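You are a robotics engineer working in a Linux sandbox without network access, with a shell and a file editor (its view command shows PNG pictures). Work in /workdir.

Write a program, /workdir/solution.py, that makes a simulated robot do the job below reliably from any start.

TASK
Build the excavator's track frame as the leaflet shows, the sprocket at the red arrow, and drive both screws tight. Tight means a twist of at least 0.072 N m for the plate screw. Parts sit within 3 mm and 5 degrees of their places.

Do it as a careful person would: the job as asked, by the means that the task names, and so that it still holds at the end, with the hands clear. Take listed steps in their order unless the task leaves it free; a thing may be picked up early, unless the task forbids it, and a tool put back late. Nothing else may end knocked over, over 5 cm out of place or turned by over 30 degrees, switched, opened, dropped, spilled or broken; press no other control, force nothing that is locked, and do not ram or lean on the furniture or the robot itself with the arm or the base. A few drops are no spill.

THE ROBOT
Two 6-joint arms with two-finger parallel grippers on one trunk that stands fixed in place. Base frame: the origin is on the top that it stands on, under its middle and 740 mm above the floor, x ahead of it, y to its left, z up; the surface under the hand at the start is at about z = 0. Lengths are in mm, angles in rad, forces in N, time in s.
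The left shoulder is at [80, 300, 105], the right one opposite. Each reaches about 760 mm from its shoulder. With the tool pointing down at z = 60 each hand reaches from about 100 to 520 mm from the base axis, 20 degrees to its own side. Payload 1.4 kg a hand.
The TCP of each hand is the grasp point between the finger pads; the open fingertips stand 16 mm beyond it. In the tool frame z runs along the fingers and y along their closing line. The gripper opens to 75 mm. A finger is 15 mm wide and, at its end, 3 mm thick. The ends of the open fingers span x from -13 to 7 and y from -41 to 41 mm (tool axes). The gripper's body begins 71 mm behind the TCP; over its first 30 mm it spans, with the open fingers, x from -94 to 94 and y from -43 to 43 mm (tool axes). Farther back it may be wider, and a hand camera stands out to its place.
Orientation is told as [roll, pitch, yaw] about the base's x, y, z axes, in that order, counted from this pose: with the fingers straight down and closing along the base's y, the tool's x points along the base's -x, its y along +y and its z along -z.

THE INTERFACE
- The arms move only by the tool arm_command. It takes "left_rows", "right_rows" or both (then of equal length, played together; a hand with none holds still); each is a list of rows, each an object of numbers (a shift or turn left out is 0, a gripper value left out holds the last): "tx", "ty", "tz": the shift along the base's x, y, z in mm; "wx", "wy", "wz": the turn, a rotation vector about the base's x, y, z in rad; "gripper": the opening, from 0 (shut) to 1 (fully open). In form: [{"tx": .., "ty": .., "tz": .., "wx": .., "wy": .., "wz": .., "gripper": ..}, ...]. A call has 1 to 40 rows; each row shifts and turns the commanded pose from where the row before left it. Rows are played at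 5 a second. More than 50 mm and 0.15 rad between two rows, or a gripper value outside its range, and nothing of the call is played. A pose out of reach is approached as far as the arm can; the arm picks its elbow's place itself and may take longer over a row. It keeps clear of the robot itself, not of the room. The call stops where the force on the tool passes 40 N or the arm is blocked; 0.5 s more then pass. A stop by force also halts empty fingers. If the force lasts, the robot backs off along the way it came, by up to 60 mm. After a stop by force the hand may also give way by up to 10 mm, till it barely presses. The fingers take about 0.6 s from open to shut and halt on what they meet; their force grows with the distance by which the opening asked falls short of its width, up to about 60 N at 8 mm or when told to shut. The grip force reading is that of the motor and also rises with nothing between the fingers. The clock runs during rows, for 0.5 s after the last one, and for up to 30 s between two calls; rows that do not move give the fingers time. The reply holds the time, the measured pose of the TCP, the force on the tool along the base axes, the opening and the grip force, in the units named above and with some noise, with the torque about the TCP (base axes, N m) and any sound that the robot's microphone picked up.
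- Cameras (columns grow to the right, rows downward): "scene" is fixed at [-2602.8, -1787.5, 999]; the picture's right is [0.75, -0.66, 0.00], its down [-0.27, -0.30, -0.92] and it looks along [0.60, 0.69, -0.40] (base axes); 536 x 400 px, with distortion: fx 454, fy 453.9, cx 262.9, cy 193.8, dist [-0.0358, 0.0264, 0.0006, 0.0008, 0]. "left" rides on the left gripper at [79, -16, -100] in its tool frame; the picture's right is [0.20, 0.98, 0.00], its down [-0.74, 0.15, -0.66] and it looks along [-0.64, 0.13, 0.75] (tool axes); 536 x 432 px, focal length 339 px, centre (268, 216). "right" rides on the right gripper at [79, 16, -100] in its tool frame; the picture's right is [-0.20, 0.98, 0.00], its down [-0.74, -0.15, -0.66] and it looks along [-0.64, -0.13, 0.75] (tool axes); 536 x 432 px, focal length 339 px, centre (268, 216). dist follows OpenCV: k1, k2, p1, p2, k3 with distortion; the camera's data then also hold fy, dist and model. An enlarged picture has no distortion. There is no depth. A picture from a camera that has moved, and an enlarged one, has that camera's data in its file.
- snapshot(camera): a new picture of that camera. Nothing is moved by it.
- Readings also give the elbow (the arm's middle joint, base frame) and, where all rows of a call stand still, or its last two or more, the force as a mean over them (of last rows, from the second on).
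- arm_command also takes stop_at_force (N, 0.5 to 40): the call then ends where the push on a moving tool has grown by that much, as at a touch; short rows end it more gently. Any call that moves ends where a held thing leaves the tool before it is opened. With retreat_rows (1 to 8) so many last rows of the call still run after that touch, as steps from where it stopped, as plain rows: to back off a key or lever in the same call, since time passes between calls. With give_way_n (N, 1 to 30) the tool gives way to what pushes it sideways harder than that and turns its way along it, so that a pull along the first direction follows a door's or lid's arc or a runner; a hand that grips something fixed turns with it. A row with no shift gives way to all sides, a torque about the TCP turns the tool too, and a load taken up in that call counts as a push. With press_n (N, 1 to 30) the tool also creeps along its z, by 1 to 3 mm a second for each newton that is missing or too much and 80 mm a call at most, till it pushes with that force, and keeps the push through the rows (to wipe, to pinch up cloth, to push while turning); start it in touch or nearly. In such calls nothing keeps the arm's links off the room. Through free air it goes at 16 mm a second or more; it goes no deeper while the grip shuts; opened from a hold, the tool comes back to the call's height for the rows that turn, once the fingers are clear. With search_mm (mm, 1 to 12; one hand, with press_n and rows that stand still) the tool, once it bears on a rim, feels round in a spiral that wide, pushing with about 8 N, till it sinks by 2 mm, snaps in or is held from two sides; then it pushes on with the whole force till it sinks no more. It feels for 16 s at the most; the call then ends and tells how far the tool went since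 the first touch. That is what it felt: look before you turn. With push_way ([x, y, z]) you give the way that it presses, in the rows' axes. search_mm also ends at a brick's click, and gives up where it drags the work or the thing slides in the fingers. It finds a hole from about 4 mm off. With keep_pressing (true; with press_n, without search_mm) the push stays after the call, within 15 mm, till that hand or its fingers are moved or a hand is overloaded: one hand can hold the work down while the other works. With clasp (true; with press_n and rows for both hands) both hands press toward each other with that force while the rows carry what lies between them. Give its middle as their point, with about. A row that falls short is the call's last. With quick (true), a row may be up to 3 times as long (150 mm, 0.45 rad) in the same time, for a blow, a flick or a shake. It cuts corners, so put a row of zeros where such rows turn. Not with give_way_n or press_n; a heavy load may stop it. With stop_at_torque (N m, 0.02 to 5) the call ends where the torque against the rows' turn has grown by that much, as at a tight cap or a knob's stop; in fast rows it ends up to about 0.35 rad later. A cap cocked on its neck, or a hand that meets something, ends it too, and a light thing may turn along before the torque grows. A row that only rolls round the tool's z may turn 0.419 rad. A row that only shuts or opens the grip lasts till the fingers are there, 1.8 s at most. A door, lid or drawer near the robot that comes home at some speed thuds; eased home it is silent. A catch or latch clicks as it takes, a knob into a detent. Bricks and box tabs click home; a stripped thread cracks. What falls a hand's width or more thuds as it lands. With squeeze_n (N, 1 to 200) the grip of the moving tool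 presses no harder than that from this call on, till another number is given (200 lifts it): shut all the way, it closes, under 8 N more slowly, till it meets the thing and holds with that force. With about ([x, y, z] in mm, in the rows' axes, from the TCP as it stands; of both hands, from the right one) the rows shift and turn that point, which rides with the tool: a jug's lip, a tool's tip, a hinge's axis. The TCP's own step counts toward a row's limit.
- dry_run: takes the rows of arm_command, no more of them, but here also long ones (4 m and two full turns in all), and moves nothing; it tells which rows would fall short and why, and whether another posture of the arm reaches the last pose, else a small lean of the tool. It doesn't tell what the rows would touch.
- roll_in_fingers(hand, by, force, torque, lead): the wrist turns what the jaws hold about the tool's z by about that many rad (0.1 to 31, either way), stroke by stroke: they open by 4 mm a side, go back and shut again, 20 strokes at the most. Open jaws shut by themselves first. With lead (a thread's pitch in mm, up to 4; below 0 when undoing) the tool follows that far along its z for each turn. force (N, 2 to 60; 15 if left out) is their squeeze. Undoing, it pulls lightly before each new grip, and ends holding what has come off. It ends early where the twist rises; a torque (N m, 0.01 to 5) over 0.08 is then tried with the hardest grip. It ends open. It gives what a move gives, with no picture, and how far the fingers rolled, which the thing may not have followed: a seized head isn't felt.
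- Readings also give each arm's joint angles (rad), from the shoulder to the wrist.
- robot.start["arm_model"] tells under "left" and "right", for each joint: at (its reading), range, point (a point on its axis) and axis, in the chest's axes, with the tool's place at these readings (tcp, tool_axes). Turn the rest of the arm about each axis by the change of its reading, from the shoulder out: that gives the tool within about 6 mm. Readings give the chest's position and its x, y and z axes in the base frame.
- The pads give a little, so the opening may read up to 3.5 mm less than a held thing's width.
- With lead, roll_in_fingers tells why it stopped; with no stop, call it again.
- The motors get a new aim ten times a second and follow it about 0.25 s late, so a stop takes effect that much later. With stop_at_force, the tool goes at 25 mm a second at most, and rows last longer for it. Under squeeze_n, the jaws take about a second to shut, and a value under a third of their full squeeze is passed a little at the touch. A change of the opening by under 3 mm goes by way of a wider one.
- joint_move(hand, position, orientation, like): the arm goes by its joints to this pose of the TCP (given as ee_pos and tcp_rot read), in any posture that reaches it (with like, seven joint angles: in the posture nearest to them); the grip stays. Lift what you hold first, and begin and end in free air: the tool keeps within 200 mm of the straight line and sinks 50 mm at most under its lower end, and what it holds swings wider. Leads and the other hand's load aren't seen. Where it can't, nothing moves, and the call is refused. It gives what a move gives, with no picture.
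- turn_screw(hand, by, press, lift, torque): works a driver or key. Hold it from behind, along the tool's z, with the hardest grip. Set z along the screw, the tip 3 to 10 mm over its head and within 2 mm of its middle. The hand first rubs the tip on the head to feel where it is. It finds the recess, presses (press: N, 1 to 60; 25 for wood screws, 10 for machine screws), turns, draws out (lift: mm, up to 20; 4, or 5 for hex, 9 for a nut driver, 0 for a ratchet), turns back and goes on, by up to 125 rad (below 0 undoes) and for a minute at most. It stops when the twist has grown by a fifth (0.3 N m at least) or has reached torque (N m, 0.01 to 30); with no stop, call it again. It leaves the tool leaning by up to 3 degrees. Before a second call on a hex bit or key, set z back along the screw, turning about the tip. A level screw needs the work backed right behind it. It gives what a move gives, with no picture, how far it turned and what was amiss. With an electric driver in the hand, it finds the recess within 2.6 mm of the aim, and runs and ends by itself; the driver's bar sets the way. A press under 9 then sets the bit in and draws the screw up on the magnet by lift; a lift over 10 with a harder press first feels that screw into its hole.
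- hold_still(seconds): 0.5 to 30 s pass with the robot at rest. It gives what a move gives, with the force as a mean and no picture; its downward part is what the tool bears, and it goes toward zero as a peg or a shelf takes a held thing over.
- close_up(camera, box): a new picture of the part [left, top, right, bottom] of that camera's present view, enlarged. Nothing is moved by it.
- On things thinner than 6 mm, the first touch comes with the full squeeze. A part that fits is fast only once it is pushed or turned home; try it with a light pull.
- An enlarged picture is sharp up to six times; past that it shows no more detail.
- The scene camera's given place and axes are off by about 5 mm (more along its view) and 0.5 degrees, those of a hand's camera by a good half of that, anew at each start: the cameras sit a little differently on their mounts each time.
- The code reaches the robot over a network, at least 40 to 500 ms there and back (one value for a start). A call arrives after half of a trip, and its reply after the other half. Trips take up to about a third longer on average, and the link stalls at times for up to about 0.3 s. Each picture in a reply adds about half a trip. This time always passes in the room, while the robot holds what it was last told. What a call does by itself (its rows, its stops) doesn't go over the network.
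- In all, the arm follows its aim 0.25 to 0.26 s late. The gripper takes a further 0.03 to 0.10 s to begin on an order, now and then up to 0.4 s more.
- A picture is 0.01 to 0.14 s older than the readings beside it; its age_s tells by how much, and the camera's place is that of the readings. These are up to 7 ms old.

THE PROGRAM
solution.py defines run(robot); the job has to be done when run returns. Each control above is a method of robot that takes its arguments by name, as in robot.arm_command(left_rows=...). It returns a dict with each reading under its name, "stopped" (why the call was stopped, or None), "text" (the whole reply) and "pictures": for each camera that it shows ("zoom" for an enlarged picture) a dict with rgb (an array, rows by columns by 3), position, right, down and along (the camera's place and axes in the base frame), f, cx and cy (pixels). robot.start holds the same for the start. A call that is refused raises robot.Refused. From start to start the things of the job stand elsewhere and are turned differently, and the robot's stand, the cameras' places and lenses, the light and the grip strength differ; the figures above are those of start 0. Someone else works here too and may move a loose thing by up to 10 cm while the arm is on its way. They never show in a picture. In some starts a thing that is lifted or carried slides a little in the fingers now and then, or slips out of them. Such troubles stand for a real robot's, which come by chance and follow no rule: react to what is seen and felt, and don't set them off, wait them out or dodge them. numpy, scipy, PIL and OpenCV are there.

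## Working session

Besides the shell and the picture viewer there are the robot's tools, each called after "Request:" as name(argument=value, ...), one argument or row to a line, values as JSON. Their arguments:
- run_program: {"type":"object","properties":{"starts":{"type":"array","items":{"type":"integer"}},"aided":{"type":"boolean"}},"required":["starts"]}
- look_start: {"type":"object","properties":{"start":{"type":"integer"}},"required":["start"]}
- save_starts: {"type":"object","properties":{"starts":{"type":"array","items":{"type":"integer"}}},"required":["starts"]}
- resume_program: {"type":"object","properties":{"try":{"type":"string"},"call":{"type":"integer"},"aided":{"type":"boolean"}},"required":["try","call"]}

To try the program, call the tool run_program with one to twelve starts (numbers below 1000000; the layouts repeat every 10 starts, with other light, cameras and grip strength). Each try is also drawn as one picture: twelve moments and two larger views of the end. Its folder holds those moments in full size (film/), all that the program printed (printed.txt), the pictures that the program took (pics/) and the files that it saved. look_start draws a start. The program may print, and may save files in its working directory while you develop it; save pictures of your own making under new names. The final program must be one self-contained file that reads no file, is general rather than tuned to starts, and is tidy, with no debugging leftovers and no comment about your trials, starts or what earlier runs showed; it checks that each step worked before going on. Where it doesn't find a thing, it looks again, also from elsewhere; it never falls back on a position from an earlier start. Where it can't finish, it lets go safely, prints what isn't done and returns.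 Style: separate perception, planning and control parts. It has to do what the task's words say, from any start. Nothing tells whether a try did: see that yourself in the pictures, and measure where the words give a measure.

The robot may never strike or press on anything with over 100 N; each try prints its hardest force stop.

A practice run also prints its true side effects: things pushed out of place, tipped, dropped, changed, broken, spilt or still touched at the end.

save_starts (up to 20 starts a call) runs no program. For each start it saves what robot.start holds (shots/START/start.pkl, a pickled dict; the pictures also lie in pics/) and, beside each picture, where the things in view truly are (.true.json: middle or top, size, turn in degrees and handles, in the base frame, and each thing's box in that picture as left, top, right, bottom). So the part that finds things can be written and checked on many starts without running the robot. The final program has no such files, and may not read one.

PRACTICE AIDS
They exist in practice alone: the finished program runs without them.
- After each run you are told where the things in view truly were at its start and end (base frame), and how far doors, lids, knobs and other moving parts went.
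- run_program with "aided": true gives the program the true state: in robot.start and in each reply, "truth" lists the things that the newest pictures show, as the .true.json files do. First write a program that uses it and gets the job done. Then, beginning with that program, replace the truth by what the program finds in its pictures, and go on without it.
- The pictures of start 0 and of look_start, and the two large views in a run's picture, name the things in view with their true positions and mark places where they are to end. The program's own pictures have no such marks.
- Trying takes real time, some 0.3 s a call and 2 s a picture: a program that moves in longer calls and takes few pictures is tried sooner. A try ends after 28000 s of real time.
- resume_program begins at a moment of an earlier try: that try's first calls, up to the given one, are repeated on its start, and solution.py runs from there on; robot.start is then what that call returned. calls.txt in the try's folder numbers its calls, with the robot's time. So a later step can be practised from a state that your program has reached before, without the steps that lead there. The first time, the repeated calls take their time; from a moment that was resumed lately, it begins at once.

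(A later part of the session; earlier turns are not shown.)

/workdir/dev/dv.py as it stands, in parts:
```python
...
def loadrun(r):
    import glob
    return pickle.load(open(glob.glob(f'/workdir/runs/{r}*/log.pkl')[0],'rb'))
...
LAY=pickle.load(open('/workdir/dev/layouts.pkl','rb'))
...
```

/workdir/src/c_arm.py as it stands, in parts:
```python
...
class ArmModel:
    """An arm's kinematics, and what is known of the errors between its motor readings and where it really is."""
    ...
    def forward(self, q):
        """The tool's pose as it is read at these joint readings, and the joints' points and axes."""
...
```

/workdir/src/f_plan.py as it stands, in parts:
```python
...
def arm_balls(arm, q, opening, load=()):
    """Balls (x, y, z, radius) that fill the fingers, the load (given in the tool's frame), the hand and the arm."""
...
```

```bash
cd /workdir; cat dev/dv.py dev/sh.py solution.py; cat dev/src_old/h_job.py
```

```text
import sys; sys.path[:0]=['/workdir/src','/workdir/dev']
try: from i_job import *
except ModuleNotFoundError: from h_bench import *
import pickle,time
np.set_printoptions(suppress=True,precision=2,linewidth=200)
LOG=[]; TRACE=[]
_view_of=Hand.view_of
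def _vo(self,picture):
    v=_view_of(self,picture); LOG.append(dict(tag=sys._getframe(2).f_code.co_name,side=self.side,rgb=cv2.imencode('.png',v.rgb)[1],f=v.f,centre=v.centre,read_tool=v.reading,q=self.q.copy(),opening=v.opening,errors=self.arm.errors.copy(),mount=self.arm.mount,truth=getattr(self.robot,'truth',None),t=getattr(self,'time',0),load=self.load and (self.load.shape.name,self.load.pose.copy()))); print(f'[{len(LOG)-1}]',end=''); return v
Hand.view_of=_vo
_take=Hand.take
def take(self,reply):
    extra=[l for l in reply['text'].split('\n') if not l.startswith(('left_','right_','chest','time')) and 'joints allow' not in l and 'of its own' not in l and l!='taken']
    if extra or reply['stopped']: print('  !',self.side,reply['time'],reply['stopped'],extra)
    self.time=reply['time']; self.F=np.array(reply[self.side+'_contact_force']); self.G=reply[self.side+'_grasp_force']
    return _take(self,reply)
Hand.take=take
class Spy:
    def __init__(s,robot): s._r=robot; s.start=robot.start; s.Refused=robot.Refused; s.truth=robot.start.get('truth'); s.n=0
    def __getattr__(s,k):
        f=getattr(s._r,k)
        def g(**kw):
            o=f(**kw); s.n+=1
            if o.get('truth'): s.truth=o['truth']
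            return o
        return g
_play=Hand.play
def play(self,steps,opening=None,**o):
    a=self.tool
    try: return _play(self,steps,opening,**o)
    finally: TRACE.append(dict(by=sys._getframe(1).f_code.co_name,side=self.side,t=self.time,n=getattr(self.robot,'n',0),pic=len(LOG),cmd=np.sum(steps,0),did=difference(self.tool,a),tip=apply(self.tool,FINGERTIP),pt=apply(self.tool,self.point),F=self.F,G=self.G,tw=self.twist,op=self.opening,q=self.q,tool=self.tool))
Hand.play=play
def save(robot,**k): pickle.dump(dict(start=robot.start,pics=LOG,trace=TRACE,**k),open('log.pkl','wb'))
def true(robot,name,near=None):
    ts=[t for t in robot.truth if t['name']==name]
    if near is not None: ts.sort(key=lambda t:norm(np.array(t['centre'][:2])-near[:2]))
    return ts[0] if ts else None
def tpose(t): return flat_pose(t['centre'][0],t['centre'][1],np.radians(t['yaw']),t['foot_top_z'][0])
def rgb_of(p): return p['rgb'] if p['rgb'].ndim==3 else cv2.imdecode(p['rgb'],1)
def view_of(d,k,arm=None):
    p=d['pics'][k]
    if arm is None:
        arm=ArmModel(d['start'],p['side']); arm.mount=p['mount']; arm.errors=p['errors']
    cam=p['read_tool']@arm.given_mount
    return View(dict(rgb=rgb_of(p),f=p['f'],cx=p['centre'][0]+.5,cy=p['centre'][1]+.5,position=cam[:3,3],right=cam[:3,0],down=cam[:3,1],along=cam[:3,2]),arm,p['q'],p['opening'])
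def tipped(start,side):
    arm=ArmModel(start,side); arm.mount=camera_mount(View(start['pictures'][side],arm,read_joints(start,side),75)); return arm
def loadrun(r):
    import glob
    return pickle.load(open(glob.glob(f'/workdir/runs/{r}*/log.pkl')[0],'rb'))
def overlay(v,things,k=1,others=()):
    im=cv2.resize(v.rgb,None,fx=k,fy=k,interpolation=cv2.INTER_CUBIC)
    for (s,p),c in zip(things,itertools.cycle([(0,255,0),(255,0,255),(0,255,255),(255,60,0)])):
        for u in v.outline(s,p,others)[1]: cv2.circle(im,tuple(np.round((u+0.5)*k-0.5).astype(int)),0 if k<2 else 1,c,-1)
    return im
def true_columns(layout,skip=()):
    C=[(0,0,52,70),(0,0,25,900),(60,300,45,130),(60,-300,45,130)]
    for t in layout:
        if 'size' not in t or t['name'] in ('plate rest','track frame') or any(t is s for s in skip): continue
        T=tpose(t); a,b,h=t['size']; top=t['foot_top_z'][1]
        if a<60: C.append((*t['centre'][:2],a/2*(1.3 if 'electric' in t['name'] else 1),top)); continue
        for x in np.arange(-a/2+8,a/2,16):
            for y in np.arange(-b/2+8,b/2,16):
                p=apply(T,(x,y,0)); C.append((p[0],p[1],10,min(top,(y+b/2+8)*1.4) if 'leaflet' in t['name'] else top))
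    return np.array(C,float)
LAY=pickle.load(open('/workdir/dev/layouts.pkl','rb'))
SH={s.name:s for s in PARTS}
NAMED={**SH,'PLATE':PLATE,'FRAME':FRAME,**{f'seat{i}':s for i,s in enumerate(SEATS)}}
class _P(pickle.Pickler):
    def persistent_id(s,o):
        if isinstance(o,Spy): return 'robot'
        for k,v in NAMED.items():
            if o is v: return k
    def reducer_override(s,o):
        if isinstance(o,View): return _mkview,(cv2.imencode('.png',o.rgb)[1],{k:v for k,v in o.__dict__.items() if k not in ('rgb','lab','edge_field')})
        return NotImplemented
def _mkview(png,d):
    v=View.__new__(View); v.__dict__.update(d); v.rgb=cv2.imdecode(png,1); return v
def checkpoint(robot,J,name):
    with open(f'ck_{name}.pkl','wb') as f: _P(f).dump(J)
    print('checkpoint',name,robot.n)
def restore(robot,path):
    class U(pickle.Unpickler):
        def persistent_load(s,k): return robot if k=='robot' else NAMED[k]
    return U(open('/workdir/runs/'+path,'rb')).load()
import sys
from dv import *; from mont import mont
d=loadrun(sys.argv[1]); a=sys.argv[2] if len(sys.argv)>2 else ':'
n=len(d['pics']); ks=[]
for part in a.split(','):
    if ':' in part: ks+=list(range(n))[slice(*[int(x) if x else None for x in part.split(':')])]
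    elif part.lstrip('-').isdigit(): ks.append(int(part)%n)
    else: ks+=[k for k in range(n) if d['pics'][k]['tag'].startswith(part)]
cols=int(sys.argv[3]) if len(sys.argv)>3 else 4; sc=float(sys.argv[4]) if len(sys.argv)>4 else 0.7
mont([cv2.resize(rgb_of(d['pics'][k]),(536,432),interpolation=cv2.INTER_AREA) for k in ks],'/tmp/a.png',cols,sc,[f"{k} {d['pics'][k]['tag']}" for k in ks])
import sys; sys.path.insert(0,'/workdir/dev')
from dv import *
def run(robot):
    robot=Spy(robot); t=time.time()
    try:
        S=Scout(robot); S.unfold(); S.prepare(S.hands[0]); print('real',time.time()-t)
        print('lacking',[s.name for s in S.take_stock()]); print('real',time.time()-t,robot.n,S.hands[0].time)
        checkpoint(robot,S,'stock')
    finally: save(robot)
from g_hand import *
# ======================================================================================================
# The job
# ======================================================================================================


class Setback(Exception):
    """A step did not work out."""


@dataclass(eq=False)
class Thing:
    shape: object
    pose: np.ndarray


@dataclass
class Seat:
    """Where on the frame a part belongs, and how high the pin is that it goes over."""
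    shape: Turned
    at: tuple
    level: float
    entry: float

    @property
    def pose(self):
        return flat_pose(*self.at, z=self.level)


SEATS = ([Seat(BUSH, at, SHEET, AXLE_TOP) for at in AXLES]
         + [Seat(shape, at, SHEET + FLANGE, AXLE_TOP) for shape, at in zip((SPROCKET, IDLER), AXLES)]
         + [Seat(TRACK_ROLLER, at, SHEET, PIN_TOP) for at in TRACK_PINS]
         + [Seat(CARRIER_ROLLER, at, SHEET, PIN_TOP) for at in CARRIER_PINS])


def upright(part, point, axis=UP):
    """The part's pose with its foot at the point, turned as little as possible to stand along the axis."""
    return pose(point, turn_between(part[:3, 2], axis) @ part[:3, :3])


class Job:
    def __init__(self, robot):
        self.right, self.left = Hand(robot, "right"), Hand(robot, "left")
        self.frame = self.plate = None
        self.loose, self.filled = [], []
        self.fixed = np.zeros((0, 4))

    def mounted(self):
        return [(seat.shape, self.frame @ seat.pose) for seat in self.filled]

    def columns(self, without=None):
        """All that stands on the table as upright columns, except for the one at the given point."""
        things = [(thing.shape, thing.pose) for thing in self.loose] + self.mounted()
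        columns = [(*place[:2, 3], shape.radius, place[2, 3] + shape.height) for shape, place in things]
        columns += [(*apply(self.frame, (pin.x, pin.y, 0))[:2], pin.radius, pin.top + 2) for pin in FRAME.solids]
        columns = np.array(columns)
        if without is not None:
            columns = columns[np.linalg.norm(columns[:, :2] - without[:2], axis=1) > 3]
        return np.vstack([columns, self.fixed])

    def travel(self, hand, q, opening=None, load=()):
        way, gap = plan_way(hand.arm, hand.q, q, hand.opening if opening is None else opening, self.columns(), load)
        print('   way', len(way), round(gap))
        if stopped := hand.swing(way, opening):
            raise Setback(stopped)

    def calibrate(self, hand, shape, place, count, margin, known=None):
        points = [apply(place, (x, 0, 5)) for x in (0, -50, 50, 20, -20)]
        views = plan_views(hand.arm, points, self.columns(), margin)
        sightings = []
        for q, point in most_telling(hand.arm, views, working_postures(hand.arm), count):
            self.travel(hand, q, 0)
            hand.rest()
            view = hand.look(point, 240)
            fit = fit_sheet_freely(view, shape, place)
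            if fit.share > 0.7:
                sightings.append((view, fit))
        place, unexplained = learn(hand.arm, shape, sightings, place[2, 3], known)
        print('calib', len(views), unexplained, place[:3, 3], np.degrees(hand.arm.errors[:21]), hand.arm.errors[21:27])
        return place

    def pick(self, hand, thing):
        shape = thing.shape
        opening = shape.grip_width + 14
        point = apply(thing.pose, UP * shape.grip_level)
        grasp = plan_grasps(hand.arm, point, opening, self.columns(point))[0]
        rotation = grasp.tool[:3, :3]
        self.travel(hand, hand.arm.solve(raised_to(grasp.tool, TRAVEL_LEVEL)), opening)
        for height, reach in ((45, 20), (6, 4)):
            above = raised_to(tips_at(point, rotation), thing.pose[2, 3] + shape.height + height)
            hand.line(above, 12)
            hand.settle(above, within=0.4 if height < 10 else 3)
            view = hand.look(point, 2 * (shape.radius + reach) + 25)
            fit = fit_lying([view], shape, thing.pose, reach, shape.turns)
            print('   seen', shape.name, fit.pose[:3, 3], round(fit.share, 2), 'tilt', grasp.tilt, 'gap', round(grasp.gap))
            if fit.share < 0.5:
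                raise Setback('not seen')
            thing.pose = upright(fit.pose, fit.pose[:3, 3])
            point = apply(thing.pose, UP * shape.grip_level)
        hand.lower(tips_at(point, rotation))
        print('   miss', hand.miss(tips_at(point, rotation)))
        held = inverse(hand.tool) @ thing.pose
        held[1, 3] = 0
        hand.grip(0, 30)
        print('   opening', hand.opening, hand.reply[hand.side + '_grasp_force'])
        self.loose.remove(thing)
        hand.line(raised_to(hand.tool, TRAVEL_LEVEL), 10)
        return held, grasp.tilt

    def mount(self, hand, seat, held, tilt):
        shape = seat.shape
        opening = shape.grip_width + 8
        point = apply(self.frame, (*seat.at, seat.level + shape.grip_level))
        grasp = plan_grasps(hand.arm, point, opening, self.columns(point), (tilt,))[0]
        self.travel(hand, hand.arm.solve(raised_to(grasp.tool, TRAVEL_LEVEL)))
        tool = grasp.tool

        def aim(level):
            return upright(tool @ held, apply(self.frame, (*seat.at, level)), self.frame[:3, 2]) @ inverse(held)

        for height in (14, 3):
            target = aim(seat.entry + height)
            hand.line(target, 8)
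            hand.settle(target, held[:3, 3], within=0.4 if height < 10 else 1.5)
            close = hand.look(apply(hand.tool @ held, UP * shape.height / 3), 2 * shape.radius + 36)
            fit = fit_held(close, shape, close.tool @ held)
            print('   held', apply(inverse(held) @ inverse(close.tool), fit.pose[:3, 3]), np.degrees(turn_of(inverse(close.tool) @ fit.pose @ inverse(held))), round(fit.share, 2))
            held = inverse(close.tool) @ fit.pose
            others = self.mounted() + [(shape, fit.pose)]
            fit = fit_lying([hand.look(), close], FRAME, self.frame, 8, np.radians([-1.5, 0, 1.5]), others)
            print('   frame', fit.pose[:3, 3], np.degrees(turn_of(fit.pose)), round(fit.share, 2), fit.count, 'off', apply(inverse(fit.pose), apply(hand.tool, held[:3, 3])) - (*seat.at, seat.entry))
            self.frame = fit.pose
        hand.settle(aim(seat.entry + 2), held[:3, 3])
        left = hand.lower(aim(seat.entry - 5), held[:3, 3], 2.0)
        if left < 1:
            left = hand.lower(aim(seat.level + 0.5), held[:3, 3], 5.0)
        print('   left', left, hand.miss(aim(seat.level), held[:3, 3]))
        hand.grip(opening)
        hand.line(raised_to(hand.tool, 55), 8)
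        self.filled.append(seat)
        hand.look(point, 90)
        hand.line(raised_to(hand.tool, TRAVEL_LEVEL))

    def place_plate(self):
        hand, opening = self.right, 72
        seat = pose(POST_TOP * UP)
        options = []
        for end in (0, np.pi):
            for tilt in (0, 0.15, -0.15):
                hold = tips_at((0, 0, -2), hand_rotation(end, tilt))
                pair = [judge_grasp(hand.arm, place @ hold, tilt, opening, self.columns(), lift)
                        for place, lift in ((self.plate, 40), (self.frame @ seat, 50))]
                print(end, tilt, [p and (round(p.gap), round(p.merit)) for p in pair])
                if all(pair):
                    options.append((sum(grasp.merit for grasp in pair), hold))
        hold = max(options, key=lambda option: option[0])[1]
        self.travel(hand, hand.arm.solve(raised_to(self.plate @ hold, 60)), opening)
        for level in (40, 24):
            above = raised_to(self.plate @ hold, level)
            hand.line(above, 10)
            hand.settle(above, within=0.6)
            fit = fit_lying([hand.look()], PLATE, self.plate, 10, np.radians(np.arange(-3, 4)))
            print('   plate', fit.pose[:3, 3], np.degrees(turn_of(fit.pose)), round(fit.share, 2), fit.count)
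            self.plate = fit.pose
        hand.lower(self.plate @ hold)
        held = inverse(hand.tool) @ self.plate
        hand.grip(0, 60)
        print('   opening', hand.opening)
        hand.line(raised_to(hand.tool, 55), 6)

        def aim(level, aside=0.0):
            return self.frame @ pose((0, aside, level)) @ inverse(held)

        self.travel(hand, hand.arm.solve(aim(55, 75)))
        frames = []
        for aside in (75, -75):
            hand.line(aim(48, aside), 15)
            hand.rest()
            view = hand.look()
            fit = refine([view], PLATE, search(view, PLATE, view.tool @ held, 4, np.radians([-2, -1, 0, 1, 2]))[0], [3] * 3 + [0.04] * 3)
            print('   held', difference(inverse(view.tool) @ fit.pose, held) * [1, 1, 1, 57, 57, 57], round(fit.share, 2), fit.count)
            held = inverse(view.tool) @ fit.pose
            fit = fit_lying([view], FRAME, self.frame, 8, np.radians([-1.5, 0, 1.5]), self.mounted() + [(PLATE, fit.pose)])
            print('   frame', fit.pose[:3, 3], np.degrees(turn_of(fit.pose)), round(fit.share, 2), fit.count)
            frames.append(fit.pose)
        self.frame = nudged(frames[0], difference(frames[1], frames[0]) / 2)
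        hand.line(aim(44), 10)
        hand.settle(aim(AXLE_TOP + 3), held[:3, 3])
        hand.look()
        left = hand.lower(aim(POST_TOP), held[:3, 3], 2.0)
        print('   left', left, difference(aim(POST_TOP), hand.tool) * [1, 1, 1, 57, 57, 57])
        hand.look()
        hand.grip(opening)
        hand.line(raised_to(hand.tool, TRAVEL_LEVEL), 8)
        fit = fit_lying([hand.look()], PLATE, self.frame @ seat, 8, np.radians([-1.5, 0, 1.5]))
        print('   plate', fit.pose[:3, 3], np.degrees(turn_of(fit.pose)), round(fit.share, 2), fit.count)
        self.plate = fit.pose

    def set_screw(self, hand, post, held, tilt):
        point = apply(self.plate, (*post, SCREW.grip_level))
        grasp = plan_grasps(hand.arm, point, 18, self.columns(point), (tilt,))[0]
        self.travel(hand, hand.arm.solve(raised_to(grasp.tool, TRAVEL_LEVEL)))
        tool = grasp.tool

        def aim(level):
            return upright(tool @ held, apply(self.plate, (*post, level)), self.plate[:3, 2]) @ inverse(held)

        for height in (12, 2.5):
            target = aim(PLATE_THICKNESS + height)
            hand.line(target, 8)
            hand.settle(target, held[:3, 3], within=0.4 if height < 10 else 1.5)
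            close = hand.look(apply(hand.tool @ held, UP * 3), 40)
            fit = fit_held(close, SCREW, close.tool @ held)
            print('   held', apply(inverse(held) @ inverse(close.tool), fit.pose[:3, 3]), np.degrees(turn_of(inverse(close.tool) @ fit.pose @ inverse(held))), round(fit.share, 2))
            held = inverse(close.tool) @ fit.pose
            fit = fit_lying([hand.look(), close], PLATE, self.plate, 8, np.radians([-1.5, 0, 1.5]), [(SCREW, fit.pose)])
            print('   plate', fit.pose[:3, 3], np.degrees(turn_of(fit.pose)), round(fit.share, 2), fit.count, 'off', apply(inverse(fit.pose), apply(hand.tool, held[:3, 3])) - (*post, 4))
            self.plate = fit.pose
        hand.settle(aim(PLATE_THICKNESS + 1.5), held[:3, 3], within=0.3)
        left = hand.lower(aim(-2), held[:3, 3], 1.5, 3)
        print('   left', left, hand.miss(aim(0), held[:3, 3]))
        hand.look(apply(hand.tool @ held, UP * 3), 40)
        self.held = held
```

```bash
cd /workdir; cat runs/026_start20/solution.py; echo ------; cat runs/024_start20/solution.py; echo -----; cat runs/027_start15/printed.txt | cut -c1-260
```

```text
import sys; sys.path.insert(0,'/workdir/dev')
from dv import *
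def run(robot):
    robot=Spy(robot); J=restore(robot,'014_start20/ck_plate.pkl'); hand=H=J.right; self=J
    try:
        J.fixed=true_columns([t for t in LAY[0] if t['name'] not in SH and t['name']!='side plate'])
        thing=min((t for t in J.loose if t.shape is SCREW),key=lambda t:t.pose[1,3]); thing.pose[0,3]+=6
        held,tilt=J.pick(H,thing); post=np.array(POSTS[0],float)
        point = apply(self.plate, (*post, SCREW.grip_level))
        grasp = plan_grasps(hand.arm, point, 18, self.columns(point), (tilt,))[0]
        self.travel(hand, hand.arm.solve(raised_to(grasp.tool, TRAVEL_LEVEL)))
        tool = grasp.tool
        def aim(level,aside=(0,0)):
            return upright(tool @ held, apply(self.plate, (*(post+aside), level)), UP) @ inverse(held)
        def foot(): return apply(inverse(self.plate),apply(H.tool,held[:3,3]))-(*post,4)
        def measure(touching,keep=False):
            nonlocal held
            close = hand.look(apply(hand.tool @ held, UP * 3), 40)
            fit = fit_held(close, SCREW, close.tool @ held)
            pl = fit_lying([hand.look(), close], PLATE, self.plate, 5, np.radians([-1.5, 0, 1.5]), [(SCREW, fit.pose)]); self.plate=pl.pose
            eye,f=apply(inverse(self.plate),[close.eye,fit.pose[:3,3]])
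            if touching: k=(4-eye[2])/(f[2]-eye[2])
            else: k=norm(apply(close.tool,held[:3,3])-close.eye)/norm(f-eye) if keep else 1
            fit.pose[:3,3]=apply(self.plate,eye+k*(f-eye))
            held = inverse(close.tool) @ fit.pose
        aside=np.array([0,-6.])
        H.line(aim(4+8,aside),8); H.settle(aim(4+8,aside),held[:3,3],1.0); measure(False)
        H.line(aim(4+3,aside),8)
        for k in range(12):
            H.play([np.r_[0,0,-1,0,0,0]])
            if H.force[2]>6: break
        measure(True)
        for trial in range(24):
            A=(0,1.2,2.2)[trial%3]
            H.play([np.r_[0,0,2.5,0,0,0]]*(1 if foot()[2]>-1 else 3))
            H.line(aim(4+2.5),3); measure(False,True); H.settle(aim(4+1.5),held[:3,3],0.5); a=foot()
            n=24 if A else 4; k=np.arange(n+1); t=k*1.35
            P=np.column_stack([A*np.sin(t)*np.cos(t*0.23),A*np.sin(t)*np.sin(t*0.23),-(a[2]+2.5)*k/n]); P[-1,:2]=0
            H.play([np.r_[s,0,0,0] for s in np.diff(P,axis=0)]); b=foot(); F=H.force
            H.play([np.r_[0,0,-1.0,0,0,0]]); 
            print(A,a,b,F[2],foot(),H.force[2],'IN' if foot()[2]<-1.5 else '',self.plate[:2,3])
    finally: save(robot)
------
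import sys; sys.path.insert(0,'/workdir/dev')
from dv import *
def run(robot):
    robot=Spy(robot); J=restore(robot,'021_start20/ck_screw.pkl'); hand=H=J.right; self=J; post=POSTS[0]; arm=H.arm
    def tip(): return apply(inverse(self.plate),apply(H.tool,FINGERTIP))-(*post,4)
    def measure(level):
        close = hand.look(apply(self.plate,(*post,level+4)), 40)
        pl = fit_lying([hand.look(), close], PLATE, self.plate, 10, np.radians(np.arange(-6,7,1.5))); self.plate=pl.pose
        s=true(robot,'plate screw',J.plate[:3,3])
        0 and print('  measured',round(pl.share,2),self.plate[:3,3],np.degrees(turn_of(self.plate)),'tip',tip(),s['centre'],s['yaw'],s['foot_top_z'])
    def at(level,roll):
        p=apply(self.plate,(*post,4+level)); return tips_at(p,hand_rotation(arm.azimuth(p)-roll,0))
    def arc(l0,r0,l1,r1,opening=None,**o):
        n=int(abs(r1-r0)/0.14)+1; q=H.q; R=[]
        for s in np.linspace(0,1,n+1):
            T=at(l0+s*(l1-l0),r0+s*(r1-r0)); q=arm.solve(T,q,-0.1); R.append(arm.reading(arm.posture(q),T))
        return H.play([difference(b,a) for a,b in zip(R,R[1:])],opening,**o)
    try:
        H.grip(17); measure(5); gap=5.0; A=1.65
        H.line(at(gap+4,0),3); roll=0
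        for k in range(16):
            level=max(gap-0.3,1.0)
            arc(level+1.5,roll,level+1.5,-A,17); H.settle(at(level+1,-A),within=1.5); measure(gap+2)
            H.settle(at(level,-A),within=0.7); a=tip(); H.grip(0,20); t0=H.reply['right_torque']
            stop=arc(level,-A,level-0.4,A,stop_at_torque=0.1)
            roll=wrap(arm.azimuth(H.tool[:3,3])-np.arctan2(-H.tool[0,1],H.tool[1,1]))
            0 and print(k,'stroke',a,tip(),round(roll,2),stop,t0,H.reply['right_torque'],H.force,H.opening); gap-=0.8*(roll+A)/2/np.pi
            H.grip(17); H.line(shifted(H.tool,(0,0,1.5)))
            if stop: break
        measure(2)
        checkpoint(J,'rolled')
        def report(tag):
            H.look(); s=true(robot,'plate screw',J.plate[:3,3]); f=true(robot,'side plate'); print(tag,H.reply['right_torque'],H.force,'screw',s['yaw'],'plate',f['yaw'],f['centre'])
        for squeeze in (20,45):
            H.line(at(2.5,0),3); H.settle(at(2,0),within=1); measure(2); H.settle(at(1.0,0),within=0.6); H.grip(0,squeeze); report('grip')
            for k in range(14):
                arc(1,k*0.05,1,k*0.05+0.05); report(k)
            H.grip(17); H.line(shifted(H.tool,(0,0,1.5))); report('open')
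    finally: save(robot)
-----
   way 1 80
[0]   way 1 80
[1]   way 1 80
[2]   way 1 80
[3]   way 1 80
[4]   way 1 43
[5]rough [0.2  0.44 1.68 0.35 1.13 0.55 0.51] [array([  34.21, -123.87,    0.  ]), array([262.87, -62.98,  14.  ])]
   way 1 23
[6]   way 4 2
[7]   way 1 52
[8]   way 1 39
  ! right 54.1 None ["right hand out of reach, approached as far as the arm can: row 5 (row 5: the arm would meet the robot's body; short by 3.0 mm and 0.105 rad)"]
[9]   way 1 14
  ! right 57.1 None ["right hand out of reach, approached as far as the arm can: row 1 (row 1: the arm would meet the robot's body; short by 3.0 mm and 0.087 rad)"]
[10]   way 1 39
  ! right 59.9 None ["right hand out of reach, approached as far as the arm can: row 1 (row 1: the arm would meet the robot's body; short by 8.0 mm and 0.105 rad)"]
[11]   way 1 50
  ! right 62.7 None ["right hand out of reach, approached as far as the arm can: row 1 (row 1: the arm would meet the robot's body; short by 9.0 mm and 0.122 rad)"]
[12]   way 1 34
  ! right 65.7 None ["right hand out of reach, approached as far as the arm can: row 1 (row 1: the arm would meet the robot's body; short by 4.0 mm and 0.122 rad)"]
[13]calib 15 [0.28 0.64 1.77 0.22 1.58 0.45 0.77 0.92 0.56 0.59 0.35 0.38 0.34 0.39 0.34] [  33.74 -122.47    0.  ] [ 0.21 -0.28 -0.32 -3.42  1.15 -1.79  0.    0.07  0.07  0.47  0.8  -0.35  0.   -0.   -0.    0.08  0.08 -0.09  0.36 -0.19  0.  ] [-14.71   3.11  
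   way 4 3
[14]   way 1 80
[15]   way 1 75
[16]   way 1 64
[17]   way 1 57
[18]calib 49 [0.23 1.06 1.92 0.32 1.37 0.51 0.68 1.03 0.65 0.58 0.35 0.4  0.36 0.38 0.35 0.17 0.53 0.43 0.82 0.5 ] [262.87 -62.7   14.  ] [ 0.37 -0.55  0.04 -3.41  1.17 -1.7   0.    0.07  0.03  0.25  0.91 -0.32  0.   -0.    0.    0.15  0.03 -0.09  0.25 -0.39  
real 82.00681138038635
   way 1 17
[19][20]       False [('axl', 0.05, 7), ('tra', 0.1, 13), ('car', 0.02, 4), ('idl', 0.12, 13), ('dri', 0.09, 16), ('pla', 0.04, 6)]
       True [('axl', 0.18, 21), ('tra', 0.16, 23), ('car', 0.14, 25), ('pla', 0.11, 14)]
   spot [-213.3   -35.53   10.  ] 1037 None
[21]       False [('axl', 0.31, 22), ('tra', 0.25, 22), ('car', 0.29, 36), ('idl', 0.24, 22), ('dri', 0.19, 23), ('pla', 0.18, 25)]
       True [('axl', 0.35, 28), ('tra', 0.35, 19), ('car', 0.45, 57), ('pla', 0.25, 29)]
   spot [525.82 212.37  10.  ] 693 None
[22]       False [('axl', 0.18, 28), ('tra', 0.91, 124), ('car', 0.23, 38), ('idl', 0.1, 18), ('dri', 0.26, 49), ('pla', 0.28, 38)]
   spot [188.52 206.79  10.  ] 692 ('track roller', array([187.46, 206.54,  -0.45]), False)
[23]       False [('axl', 0.2, 31), ('tra', 0.87, 119), ('car', 0.24, 39), ('idl', 0.15, 27), ('dri', 0.24, 46), ('pla', 0.26, 35)]
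   spot [316.95 130.68  10.  ] 672 ('track roller', array([315.92, 130.56,  -0.44]), False)
[24]       False [('axl', 0.83, 128), ('tra', 0.21, 27), ('car', 0.35, 57), ('idl', 0.06, 11), ('dri', 0.15, 29), ('pla', 0.42, 55)]
   spot [ 68.26 129.09  10.  ] 400 ('axle bush', array([ 67.38, 131.26,  -0.5 ]), False)
[25]       False [('axl', 0.2, 16), ('tra', 0.22, 18), ('car', 0.44, 15), ('idl', 0.33, 23), ('dri', 0.14, 13), ('pla', 0.14, 14)]
       True [('axl', 0.32, 19), ('tra', 0.33, 14), ('car', 0.36, 24), ('pla', 0.89, 49)]
   spot [426.05  61.45  10.  ] 228 ('plate screw', array([438.91,  44.66,   2.29]), True)
[26]       False [('axl', 0.25, 20), ('tra', 0.23, 19), ('car', 0.15, 12), ('idl', 0.1, 8), ('dri', 0.18, 19), ('pla', 0.19, 25)]
       True [('axl', 0.33, 20), ('tra', 0.24, 20), ('car', 0.4, 28), ('pla', 0.8, 48)]
   spot [424.1   62.13  10.  ] 112 ('plate screw', array([438.13,  44.58,   2.34]), True)
   way 1 29
[27]   gone plate screw [438.38  52.37   3.68]
[28]       False [('axl', 0.32, 51), ('tra', 0.38, 46), ('car', 0.3, 49), ('idl', 0.3, 53), ('dri', 0.85, 164), ('pla', 0.31, 37)]
   spot [131.86  25.87  10.  ] 3027 ('drive sprocket', array([130.14,  26.61,  -0.08]), False)
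[29]       False [('axl', 0.36, 58), ('tra', 0.3, 35), ('car', 0.66, 99), ('idl', 0.06, 9), ('dri', 0.15, 26), ('pla', 0.49, 54)]
   spot [179.91 -49.01  10.  ] 273 ('carrier roller', array([178.02, -49.33,  -0.09]), False)
   way 1 80
[30][31]       False [('axl', 0.34, 54), ('tra', 0.39, 47), ('car', 0.76, 120), ('idl', 0.12, 21), ('dri', 0.12, 24), ('pla', 0.41, 47)]
   spot [196.82 -99.44  10.  ] 397 ('carrier roller', array([195.51, -99.96,   0.16]), False)
[32]       False [('axl', 0.09, 14), ('tra', 0.1, 12), ('car', 0.11, 18), ('idl', 0.07, 13), ('dri', 0.09, 17), ('pla', 0.15, 17)]
       True [('axl', 0.2, 24), ('tra', 0.28, 41), ('car', 0.29, 51), ('pla', 0.26, 37)]
   spot [294.23 -82.62  10.  ] 241 None
   way 1 80
[33][34]       False [('axl', 0.0, 0), ('tra', 0.0, 0), ('car', 0.0, 0), ('idl', 0.16, 27), ('dri', 0.1, 8), ('pla', 0.17, 19)]
       True [('axl', 0.25, 29), ('tra', 0.41, 40), ('car', 0.05, 2), ('pla', 0.33, 18)]
   spot [ 280.99 -277.78   10.  ] 3021 None
[35]       False [('axl', 0.39, 61), ('tra', 0.21, 26), ('car', 0.18, 29), ('idl', 0.85, 127), ('dri', 0.12, 24), ('pla', 0.38, 47)]
   spot [ 158.6  -277.35   10.  ] 3116 ('idler wheel', array([ 156.61, -280.25,   -1.13]), False)
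[36]       False [('axl', 0.03, 5), ('tra', 0.06, 7), ('car', 0.07, 12), ('idl', 0.14, 12), ('dri', 0.09, 9), ('pla', 0.06, 8)]
       True [('axl', 0.19, 19), ('tra', 0.19, 19), ('car', 0.25, 33), ('pla', 0.1, 12)]
   spot [ 495.96 -720.32   10.  ] 383 None
[37]       False [('axl', 0.27, 44), ('tra', 0.16, 19), ('car', 0.22, 35), ('idl', 0.04, 5), ('dri', 0.07, 12), ('pla', 0.96, 105)]
   spot [ 348.17 -277.94   10.  ] 57 ('plate screw', array([ 347.27, -277.87,   -0.66]), False)
[38]       False [('axl', 0.1, 15), ('tra', 0.08, 10), ('car', 0.07, 11), ('idl', 0.04, 7), ('dri', 0.09, 17), ('pla', 0.08, 10)]
       True [('axl', 0.14, 18), ('tra', 0.28, 41), ('car', 0.27, 47), ('pla', 0.33, 47)]
   spot [ 292.1  -108.62   10.  ] 165 None
[39]       False [('axl', 0.05, 8), ('tra', 0.09, 11), ('car', 0.09, 14), ('idl', 0.1, 18), ('dri', 0.05, 10), ('pla', 0.14, 17)]
       True [('axl', 0.38, 54), ('tra', 0.13, 19), ('car', 0.14, 25), ('pla', 0.45, 65)]
   spot [ 280.1 -166.8   10. ] 161 None
   way 1 80
[40][41]       False [('axl', 0.14, 22), ('tra', 0.12, 15), ('car', 0.21, 34), ('idl', 0.11, 19), ('dri', 0.09, 18), ('pla', 0.19, 24)]
       True [('axl', 0.38, 59), ('tra', 0.25, 37), ('car', 0.35, 63), ('pla', 0.27, 38)]
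   spot [ 280.92 -294.78   10.  ] 4517 None
[42]       False [('axl', 0.0, 0), ('tra', 0.0, 0), ('car', 0.0, 0), ('idl', 0.25, 24), ('dri', 0.03, 1), ('pla', 0.22, 24)]
       True [('axl', 0.33, 48), ('tra', 0.0, 0), ('car', 0.0, 0), ('pla', 0.0, 0)]
   spot [ 212.67 -398.98   10.  ] 1919 None
   spot [ 634.24 -665.71   10.  ] 166 None
[43]       False [('axl', 0.12, 19), ('tra', 0.08, 10), ('car', 0.19, 31), ('idl', 0.13, 22), ('dri', 0.08, 16), ('pla', 0.14, 18)]
       True [('axl', 0.22, 24), ('tra', 0.29, 40), ('car', 0.34, 61), ('pla', 0.25, 36)]
   spot [ 278.18 -256.01   10.  ] 571 None
[44]       False [('axl', 0.1, 16), ('tra', 0.17, 21), ('car', 0.22, 34), ('idl', 0.12, 21), ('dri', 0.12, 23), ('pla', 0.15, 18)]
       True [('axl', 0.39, 61), ('tra', 0.44, 60), ('car', 0.33, 59), ('pla', 0.49, 75)]
   spot [ 279.89 -334.93   10.  ] 563 None
[45]       False [('axl', 0.27, 43), ('tra', 0.12, 15), ('car', 0.15, 24), ('idl', 0.03, 6), ('dri', 0.08, 16), ('pla', 0.78, 92)]
   spot [ 354.65 -379.12   10.  ] 69 ('plate screw', array([ 354.58, -379.83,   -0.3 ]), False)
[46]       False [('axl', 0.29, 21), ('tra', 0.53, 8), ('car', 0.45, 23), ('idl', 0.09, 7), ('dri', 0.19, 12), ('pla', 0.18, 17)]
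       True [('axl', 0.57, 33), ('tra', 0.57, 25), ('car', 0.5, 39), ('pla', 0.36, 38)]
   spot [ 297.18 -571.44   10.  ] 37 None
[47]       False [('axl', 0.25, 16), ('tra', 0.19, 5), ('car', 0.27, 21), ('idl', 0.02, 2), ('dri', 0.17, 9), ('pla', 0.4, 10)]
       True [('axl', 0.61, 11), ('tra', 0.59, 16), ('car', 0.59, 10), ('pla', 0.31, 44)]
   spot [ 244.08 -432.04   10.  ] 46 None
   way 1 80
[48][49]       False [('axl', 0.21, 17), ('tra', 0.23, 18), ('car', 0.36, 28), ('idl', 0.31, 27), ('dri', 0.18, 22), ('pla', 0.33, 30)]
       True [('axl', 0.54, 61), ('tra', 0.39, 29), ('car', 0.38, 44), ('pla', 0.31, 35)]
   spot [ 280.13 -327.71   10.  ] 852 None
[50]       False [('axl', 0.19, 29), ('tra', 0.84, 106), ('car', 0.33, 53), ('idl', 0.16, 29), ('dri', 0.31, 54), ('pla', 0.33, 41)]
   spot [ 115.56 -394.63   10.  ] 590 ('track roller', array([ 109.79, -393.63,   -1.24]), False)
   way 1 27
[51][52]       False [('axl', 0.29, 28), ('tra', 0.4, 37), ('car', 0.33, 53), ('idl', 0.24, 42), ('dri', 0.19, 20), ('pla', 0.34, 42)]
       True [('axl', 0.26, 40), ('tra', 0.44, 65), ('car', 0.5, 87), ('pla', 0.8, 121)]
   spot [ 418.48 -322.65   10.  ] 4854 ('plate screw', array([ 408.92, -320.7 ,    2.07]), True)
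[53]       False [('axl', 0.17, 28), ('tra', 0.18, 21), ('car', 0.14, 22), ('idl', 0.16, 27), ('dri', 0.09, 17), ('pla', 0.19, 21)]
       True [('axl', 0.31, 40), ('tra', 0.3, 45), ('car', 0.28, 49), ('pla', 0.29, 41)]
   spot [ 277.91 -303.01   10.  ] 4034 None
[54]       False [('axl', 0.27, 26), ('tra', 0.39, 36), ('car', 0.29, 46), ('idl', 0.22, 39), ('dri', 0.23, 30), ('pla', 0.34, 42)]
       True [('axl', 0.59, 74), ('tra', 0.57, 24), ('car', 0.43, 75), ('pla', 0.69, 105)]
   spot [ 449.05 -333.59   10.  ] 3252 ('plate screw', array([ 408.55, -320.51,    2.55]), True)
[55]       False [('axl', 0.26, 40), ('tra', 0.22, 28), ('car', 0.34, 54), ('idl', 0.18, 30), ('dri', 0.17, 33), ('pla', 0.34, 43)]
       True [('axl', 0.26, 40), ('tra', 0.41, 61), ('car', 0.49, 86), ('pla', 0.65, 99)]
   spot [ 397.54 -307.4    10.  ] 1741 ('plate screw', array([ 408.92, -321.56,    2.79]), True)
[56]       False [('axl', 0.17, 26), ('tra', 0.11, 14), ('car', 0.13, 21), ('idl', 0.2, 35), ('dri', 0.1, 18), ('pla', 0.22, 26)]
       True [('axl', 0.4, 40), ('tra', 0.3, 45), ('car', 0.35, 60), ('pla', 0.3, 45)]
   spot [ 276.67 -260.82   10.  ] 999 None
[57]       False [('axl', 0.29, 45), ('tra', 0.23, 29), ('car', 0.17, 28), ('idl', 0.17, 31), ('dri', 0.19, 36), ('pla', 0.24, 29)]
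       True [('axl', 0.46, 72), ('tra', 0.38, 56), ('car', 0.47, 82), ('pla', 0.4, 61)]
   spot [ 390.98 -346.97   10.  ] 326 None
[58]       False [('axl', 0.18, 28), ('tra', 0.19, 26), ('car', 0.18, 30), ('idl', 0.08, 14), ('dri', 0.14, 27), ('pla', 0.14, 19)]
       True [('axl', 0.34, 41), ('tra', 0.37, 55), ('car', 0.34, 60), ('pla', 0.4, 57)]
   spot [ 505.17 -359.14   10.  ] 112 None
   way 1 80
[59][60]       False [('axl', 0.17, 26), ('tra', 0.86, 105), ('car', 0.33, 53), ('idl', 0.16, 23), ('dri', 0.33, 53), ('pla', 0.36, 42)]
   spot [  98.57 -453.11   10.  ] 1183 ('track roller', array([  98.27, -453.48,   -1.03]), False)
[61]       False [('axl', 0.31, 8), ('tra', 0.2, 5), ('car', 0.24, 12), ('idl', 0.14, 10), ('dri', 0.13, 12), ('pla', 0.22, 17)]
       True [('axl', 0.29, 23), ('tra', 0.16, 14), ('car', 0.17, 16), ('pla', 0.2, 19)]
   spot [ 139.97 -719.87   10.  ] 455 None
   way 1 80
[62]   way 1 49
[63]   gone plate screw [ 416.06 -323.64    3.48]
[64]       False [('axl', 0.03, 1), ('tra', 0.0, 0), ('car', 0.0, 0), ('idl', 0.0, 0), ('dri', 0.0, 0), ('pla', 0.0, 0)]
       True [('axl', 0.03, 2), ('tra', 0.0, 0), ('car', 0.0, 0), ('pla', 0.02, 1)]
   spot [ 244.38 -467.8    10.  ] 3130 None
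[65]       False [('axl', 0.04, 1), ('tra', 0.13, 14), ('car', 0.0, 0), ('idl', 0.21, 18), ('dri', 0.1, 13), ('pla', 0.0, 0)]
       True [('axl', 0.12, 9), ('tra', 0.16, 15), ('car', 0.26, 45), ('pla', 0.0, 0)]
   spot [ 226.23 -420.86   10.  ] 1871 None
[66]       False [('axl', 0.24, 39), ('tra', 0.23, 21), ('car', 0.28, 32), ('idl', 0.19, 14), ('dri', 0.22, 23), ('pla', 0.35, 38)]
       True [('axl', 0.55, 36), ('tra', 0.22, 16), ('car', 0.38, 57), ('pla', 0.38, 55)]
   spot [ 215.84 -390.44   10.  ] 800 None
[67]       False [('axl', 0.09, 14), ('tra', 0.0, 0), ('car', 0.0, 0), ('idl', 0.14, 7), ('dri', 0.11, 4), ('pla', 0.22, 25)]
       True [('axl', 0.34, 35), ('tra', 0.25, 27), ('car', 0.49, 41), ('pla', 0.04, 1)]
   spot [ 273.05 -502.22   10.  ] 257 None
   way 1 80
[68][69]       False [('axl', 0.17, 28), ('tra', 0.21, 24), ('car', 0.23, 35), ('idl', 0.1, 17), ('dri', 0.15, 13), ('pla', 0.21, 23)]
       True [('axl', 0.24, 29), ('tra', 0.26, 39), ('car', 0.37, 66), ('pla', 0.27, 38)]
   spot [ 281.61 -279.9    10.  ] 4731 None
[70]       False [('axl', 0.23, 21), ('tra', 0.2, 14), ('car', 0.18, 22), ('idl', 0.19, 16), ('dri', 0.16, 15), ('pla', 0.17, 10)]
       True [('axl', 0.41, 14), ('tra', 0.29, 37), ('car', 0.3, 51), ('pla', 0.03, 1)]
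   spot [ 298.58 -318.2    10.  ] 476 None
[71]       False [('axl', 0.18, 29), ('tra', 0.1, 12), ('car', 0.18, 28), ('idl', 0.06, 11), ('dri', 0.09, 17), ('pla', 0.13, 14)]
       True [('axl', 0.27, 32), ('tra', 0.28, 42), ('car', 0.33, 57), ('pla', 0.26, 37)]
   spot [ 258.9  -257.03   10.  ] 115 None
   way 1 80
[72][73]       False [('axl', 0.48, 75), ('tra', 0.42, 52), ('car', 0.46, 75), ('idl', 0.28, 34), ('dri', 0.23, 35), ('pla', 0.4, 53)]
       True [('axl', 0.47, 46), ('tra', 0.38, 29), ('car', 0.28, 19), ('pla', 0.53, 81)]
   spot [424.41 -47.56  10.  ] 1369 None
[74]       False [('axl', 0.33, 19), ('tra', 0.16, 23), ('car', 0.34, 38), ('idl', 0.12, 18), ('dri', 0.13, 24), ('pla', 0.2, 21)]
       True [('axl', 0.25, 29), ('tra', 0.26, 43), ('car', 0.3, 53), ('pla', 0.36, 45)]
   spot [531.18 351.6   10.  ] 508 None
[75]       False [('axl', 0.23, 35), ('tra', 0.14, 20), ('car', 0.12, 20), ('idl', 0.16, 29), ('dri', 0.08, 16), ('pla', 0.15, 20)]
       True [('axl', 0.54, 84), ('tra', 0.24, 29), ('car', 0.28, 48), ('pla', 0.46, 71)]
   spot [530.51  93.21  10.  ] 123 None
[76]       False [('axl', 0.06, 10), ('tra', 0.1, 13), ('car', 0.08, 13), ('idl', 0.05, 9), ('dri', 0.08, 15), ('pla', 0.11, 12)]
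       True [('axl', 0.26, 36), ('tra', 0.14, 21), ('car', 0.17, 29), ('pla', 0.33, 47)]
   spot [297.46 -34.46  10.  ] 176 None
   way 1 29
   way 1 56
[77]   way 1 80
[78]   way 1 80
[79]   way 1 80
[80]   way 1 80
[81]   way 1 43
[82]rough [0.4  0.29 0.83 0.34 0.32 0.4  0.75 0.88] [array([  33.83, -123.02,    0.  ]), array([262.87, -62.7 ,  14.  ])]
   way 1 24
[83]   way 1 46
[84]   way 1 44
[85]   way 1 69
[86]   way 1 18
[87]calib 5 [0.35 0.2  0.89 0.35 0.31 0.45 0.88 0.88 0.56 0.76 0.49 0.31 0.8 ] [  33.83 -123.02    0.  ] [ 0.29 -0.01  0.32 -1.17  1.17  2.37  0.    0.05  0.05  0.41  0.66  0.08  0.   -0.    0.   -0.   -0.01  0.02 -0.23 -0.98 -0.  ] [-3.94  0.59  0.15 -0.62 -0
   way 1 27
[88]   way 1 80
[89]   way 1 80
[90]   way 1 62
[91]   way 1 54
[92]calib 53 [0.5  0.39 0.9  0.29 0.34 0.53 0.9  0.79 0.35 1.15 0.31 0.27 1.01 0.44 0.74 0.27 0.32 0.59] [262.87 -62.7   14.  ] [ 0.21 -0.1   0.56 -1.21  0.92  2.2   0.    0.07  0.04  0.41  1.08  0.    0.   -0.    0.   -0.    0.14  0.   -0.29 -0.96 -0.  ] [-4.
   way 1 26
[93][94]       False [('axl', 0.28, 30), ('tra', 0.23, 29), ('car', 0.15, 25), ('idl', 0.27, 27), ('dri', 0.18, 31), ('pla', 0.21, 29)]
       True [('axl', 0.3, 36), ('tra', 0.42, 47), ('car', 0.34, 59), ('pla', 0.38, 54)]
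   spot [ 220.16 -399.66   10.  ] 1859 None
[95]       False [('axl', 0.24, 37), ('tra', 0.23, 32), ('car', 0.22, 38), ('idl', 0.27, 48), ('dri', 0.15, 28), ('pla', 0.31, 43)]
       True [('axl', 0.29, 34), ('tra', 0.3, 47), ('car', 0.35, 62), ('pla', 0.27, 37)]
   spot [ 280.46 -302.75   10.  ] 3352 None
[96]       False [('axl', 0.79, 122), ('tra', 0.33, 41), ('car', 0.34, 55), ('idl', 0.12, 22), ('dri', 0.21, 40), ('pla', 0.53, 66)]
   spot [-60.84  56.79  10.  ] 482 ('axle bush', array([-63.65,  56.26,  -0.25]), False)
[97]       False [('axl', 0.24, 37), ('tra', 0.22, 31), ('car', 0.32, 53), ('idl', 0.32, 58), ('dri', 0.18, 34), ('pla', 0.26, 36)]
       True [('axl', 0.38, 59), ('tra', 0.37, 53), ('car', 0.38, 69), ('pla', 0.31, 44)]
   spot [ 280.79 -255.54   10.  ] 866 None
[98]       False [('axl', 0.28, 21), ('tra', 0.23, 9), ('car', 0.62, 18), ('idl', 0.2, 17), ('dri', 0.24, 28), ('pla', 0.34, 25)]
       True [('axl', 0.29, 21), ('tra', 0.37, 23), ('car', 0.42, 24), ('pla', 0.56, 22)]
   spot [ 383.47 -324.92   10.  ] 297 None
[99]       False [('axl', 0.45, 45), ('tra', 0.37, 18), ('car', 0.41, 40), ('idl', 0.22, 33), ('dri', 0.3, 24), ('pla', 0.47, 51)]
       True [('axl', 0.42, 11), ('tra', 0.29, 31), ('car', 0.32, 22), ('pla', 0.41, 49)]
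   spot [412.61 -33.91  10.  ] 152 None
[100]       False [('axl', 0.18, 28), ('tra', 0.17, 24), ('car', 0.16, 27), ('idl', 0.19, 34), ('dri', 0.15, 29), ('pla', 0.21, 29)]
       True [('axl', 0.26, 32), ('tra', 0.36, 54), ('car', 0.24, 41), ('pla', 0.43, 68)]
   spot [ 111.9  -278.52   10.  ] 96 None
[101]       False [('axl', 0.17, 14), ('tra', 0.17, 18), ('car', 0.1, 11), ('idl', 0.19, 16), ('dri', 0.12, 12), ('pla', 0.25, 12)]
       True [('axl', 0.2, 21), ('tra', 0.13, 16), ('car', 0.18, 24), ('pla', 0.27, 14)]
   spot [ 255.27 -440.25   10.  ] 14 None
[102]       False [('axl', 0.05, 5), ('tra', 0.08, 6), ('car', 0.16, 5), ('idl', 0.04, 5), ('dri', 0.06, 5), ('pla', 0.43, 6)]
       True [('axl', 0.14, 11), ('tra', 0.07, 6), ('car', 0.08, 11), ('pla', 0.17, 21)]
   spot [-202.88  115.35   10.  ] 11 None
lacking []
real 304.09330797195435 242 192.9
checkpoint stock 242
```

```bash
cd /workdir/dev; cat > /tmp/t.py <<'E'
from dv import *
d=loadrun('027_start15')
arm=ArmModel(d['start'],'right')
for k in range(5,15):
    p=d['pics'][k]; q=p['q']
    B=arm_balls(arm,q,0)
    g=np.hypot(B[:,0],B[:,1])-B[:,3]
    i=g.argmin()
    print(k,q,arm.forward(q)[0][:3,3],'nearest',i,len(B),B[i],round(g[i]))
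print(d['start']['text'][:3000])
for t in LAY[5]: print(t['name'],t.get('centre'),t.get('yaw'),t.get('size'))
E
PYTHONPATH=. python /tmp/t.py; python sh.py 027_start15 5:14 5 0.6
```

```text
Traceback (most recent call last):
  File "/workdir/dev/dv.py", line 2, in <module>
    try: from i_job import *
         ^^^^^^^^^^^^^^^^^^^
ModuleNotFoundError: No module named 'i_job'

During handling of the above exception, another exception occurred:

Traceback (most recent call last):
  File "/tmp/t.py", line 1, in <module>
    from dv import *
  File "/workdir/dev/dv.py", line 3, in <module>
    except ModuleNotFoundError: from h_bench import *
                                ^^^^^^^^^^^^^^^^^^^^^
  File "/workdir/src/h_bench.py", line 1, in <module>
    from g_hand import *
  File "/workdir/src/g_hand.py", line 1, in <module>
    from f_plan import *
  File "/workdir/src/f_plan.py", line 1, in <module>
    from e_scene import *
  File "/workdir/src/e_scene.py", line 1, in <module>
    from d_fit import *
  File "/workdir/src/d_fit.py", line 1, in <module>
    from b_shapes import *
  File "/workdir/src/b_shapes.py", line 1, in <module>
    from a_geometry import *
  File "/workdir/src/a_geometry.py", line 10, in <module>
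    import cv2
ModuleNotFoundError: No module named 'cv2'
```

Request:
look_start(
  start=5,
)

```text
time: 0.0
left_ee_pos: [398.4, 297.0, 134.3]
left_tcp_rot: [-0.005, -0.001, 0.004]
left_contact_force: [-0.7, 0.0, -0.1]
left_torque: [-0.02, 0.0, 0.0]
left_opening: 75.1
left_grasp_force: 0.1
left_joint angles: [0.005, 0.436, 0.0, 1.255, 1.449, 1.566, 0.007]
left_elbow: [192.2, 298.9, 344.1]
right_ee_pos: [386.9, -219.9, 132.2]
right_tcp_rot: [0.004, 0.002, 0.004]
right_contact_force: [-0.9, 0.6, 0.0]
right_torque: [0.02, 0.0, 0.01]
right_opening: 75.1
right_grasp_force: 0.1
right_joint angles: [0.211, 0.426, 0.0, 1.278, 1.438, 1.567, 0.208]
right_elbow: [186.0, -272.8, 345.0]
chest position: [-0.0, 0.2, 105.1]
chest axes: [[1.0, 0.0, 0.0], [0.0, 1.0, 0.0], [0.0, 0.0, 1.0]]
pictures: runs/028_start5/pics/000_scene.png, runs/028_start5/pics/000_right.png, runs/028_start5/pics/000_left.png
```

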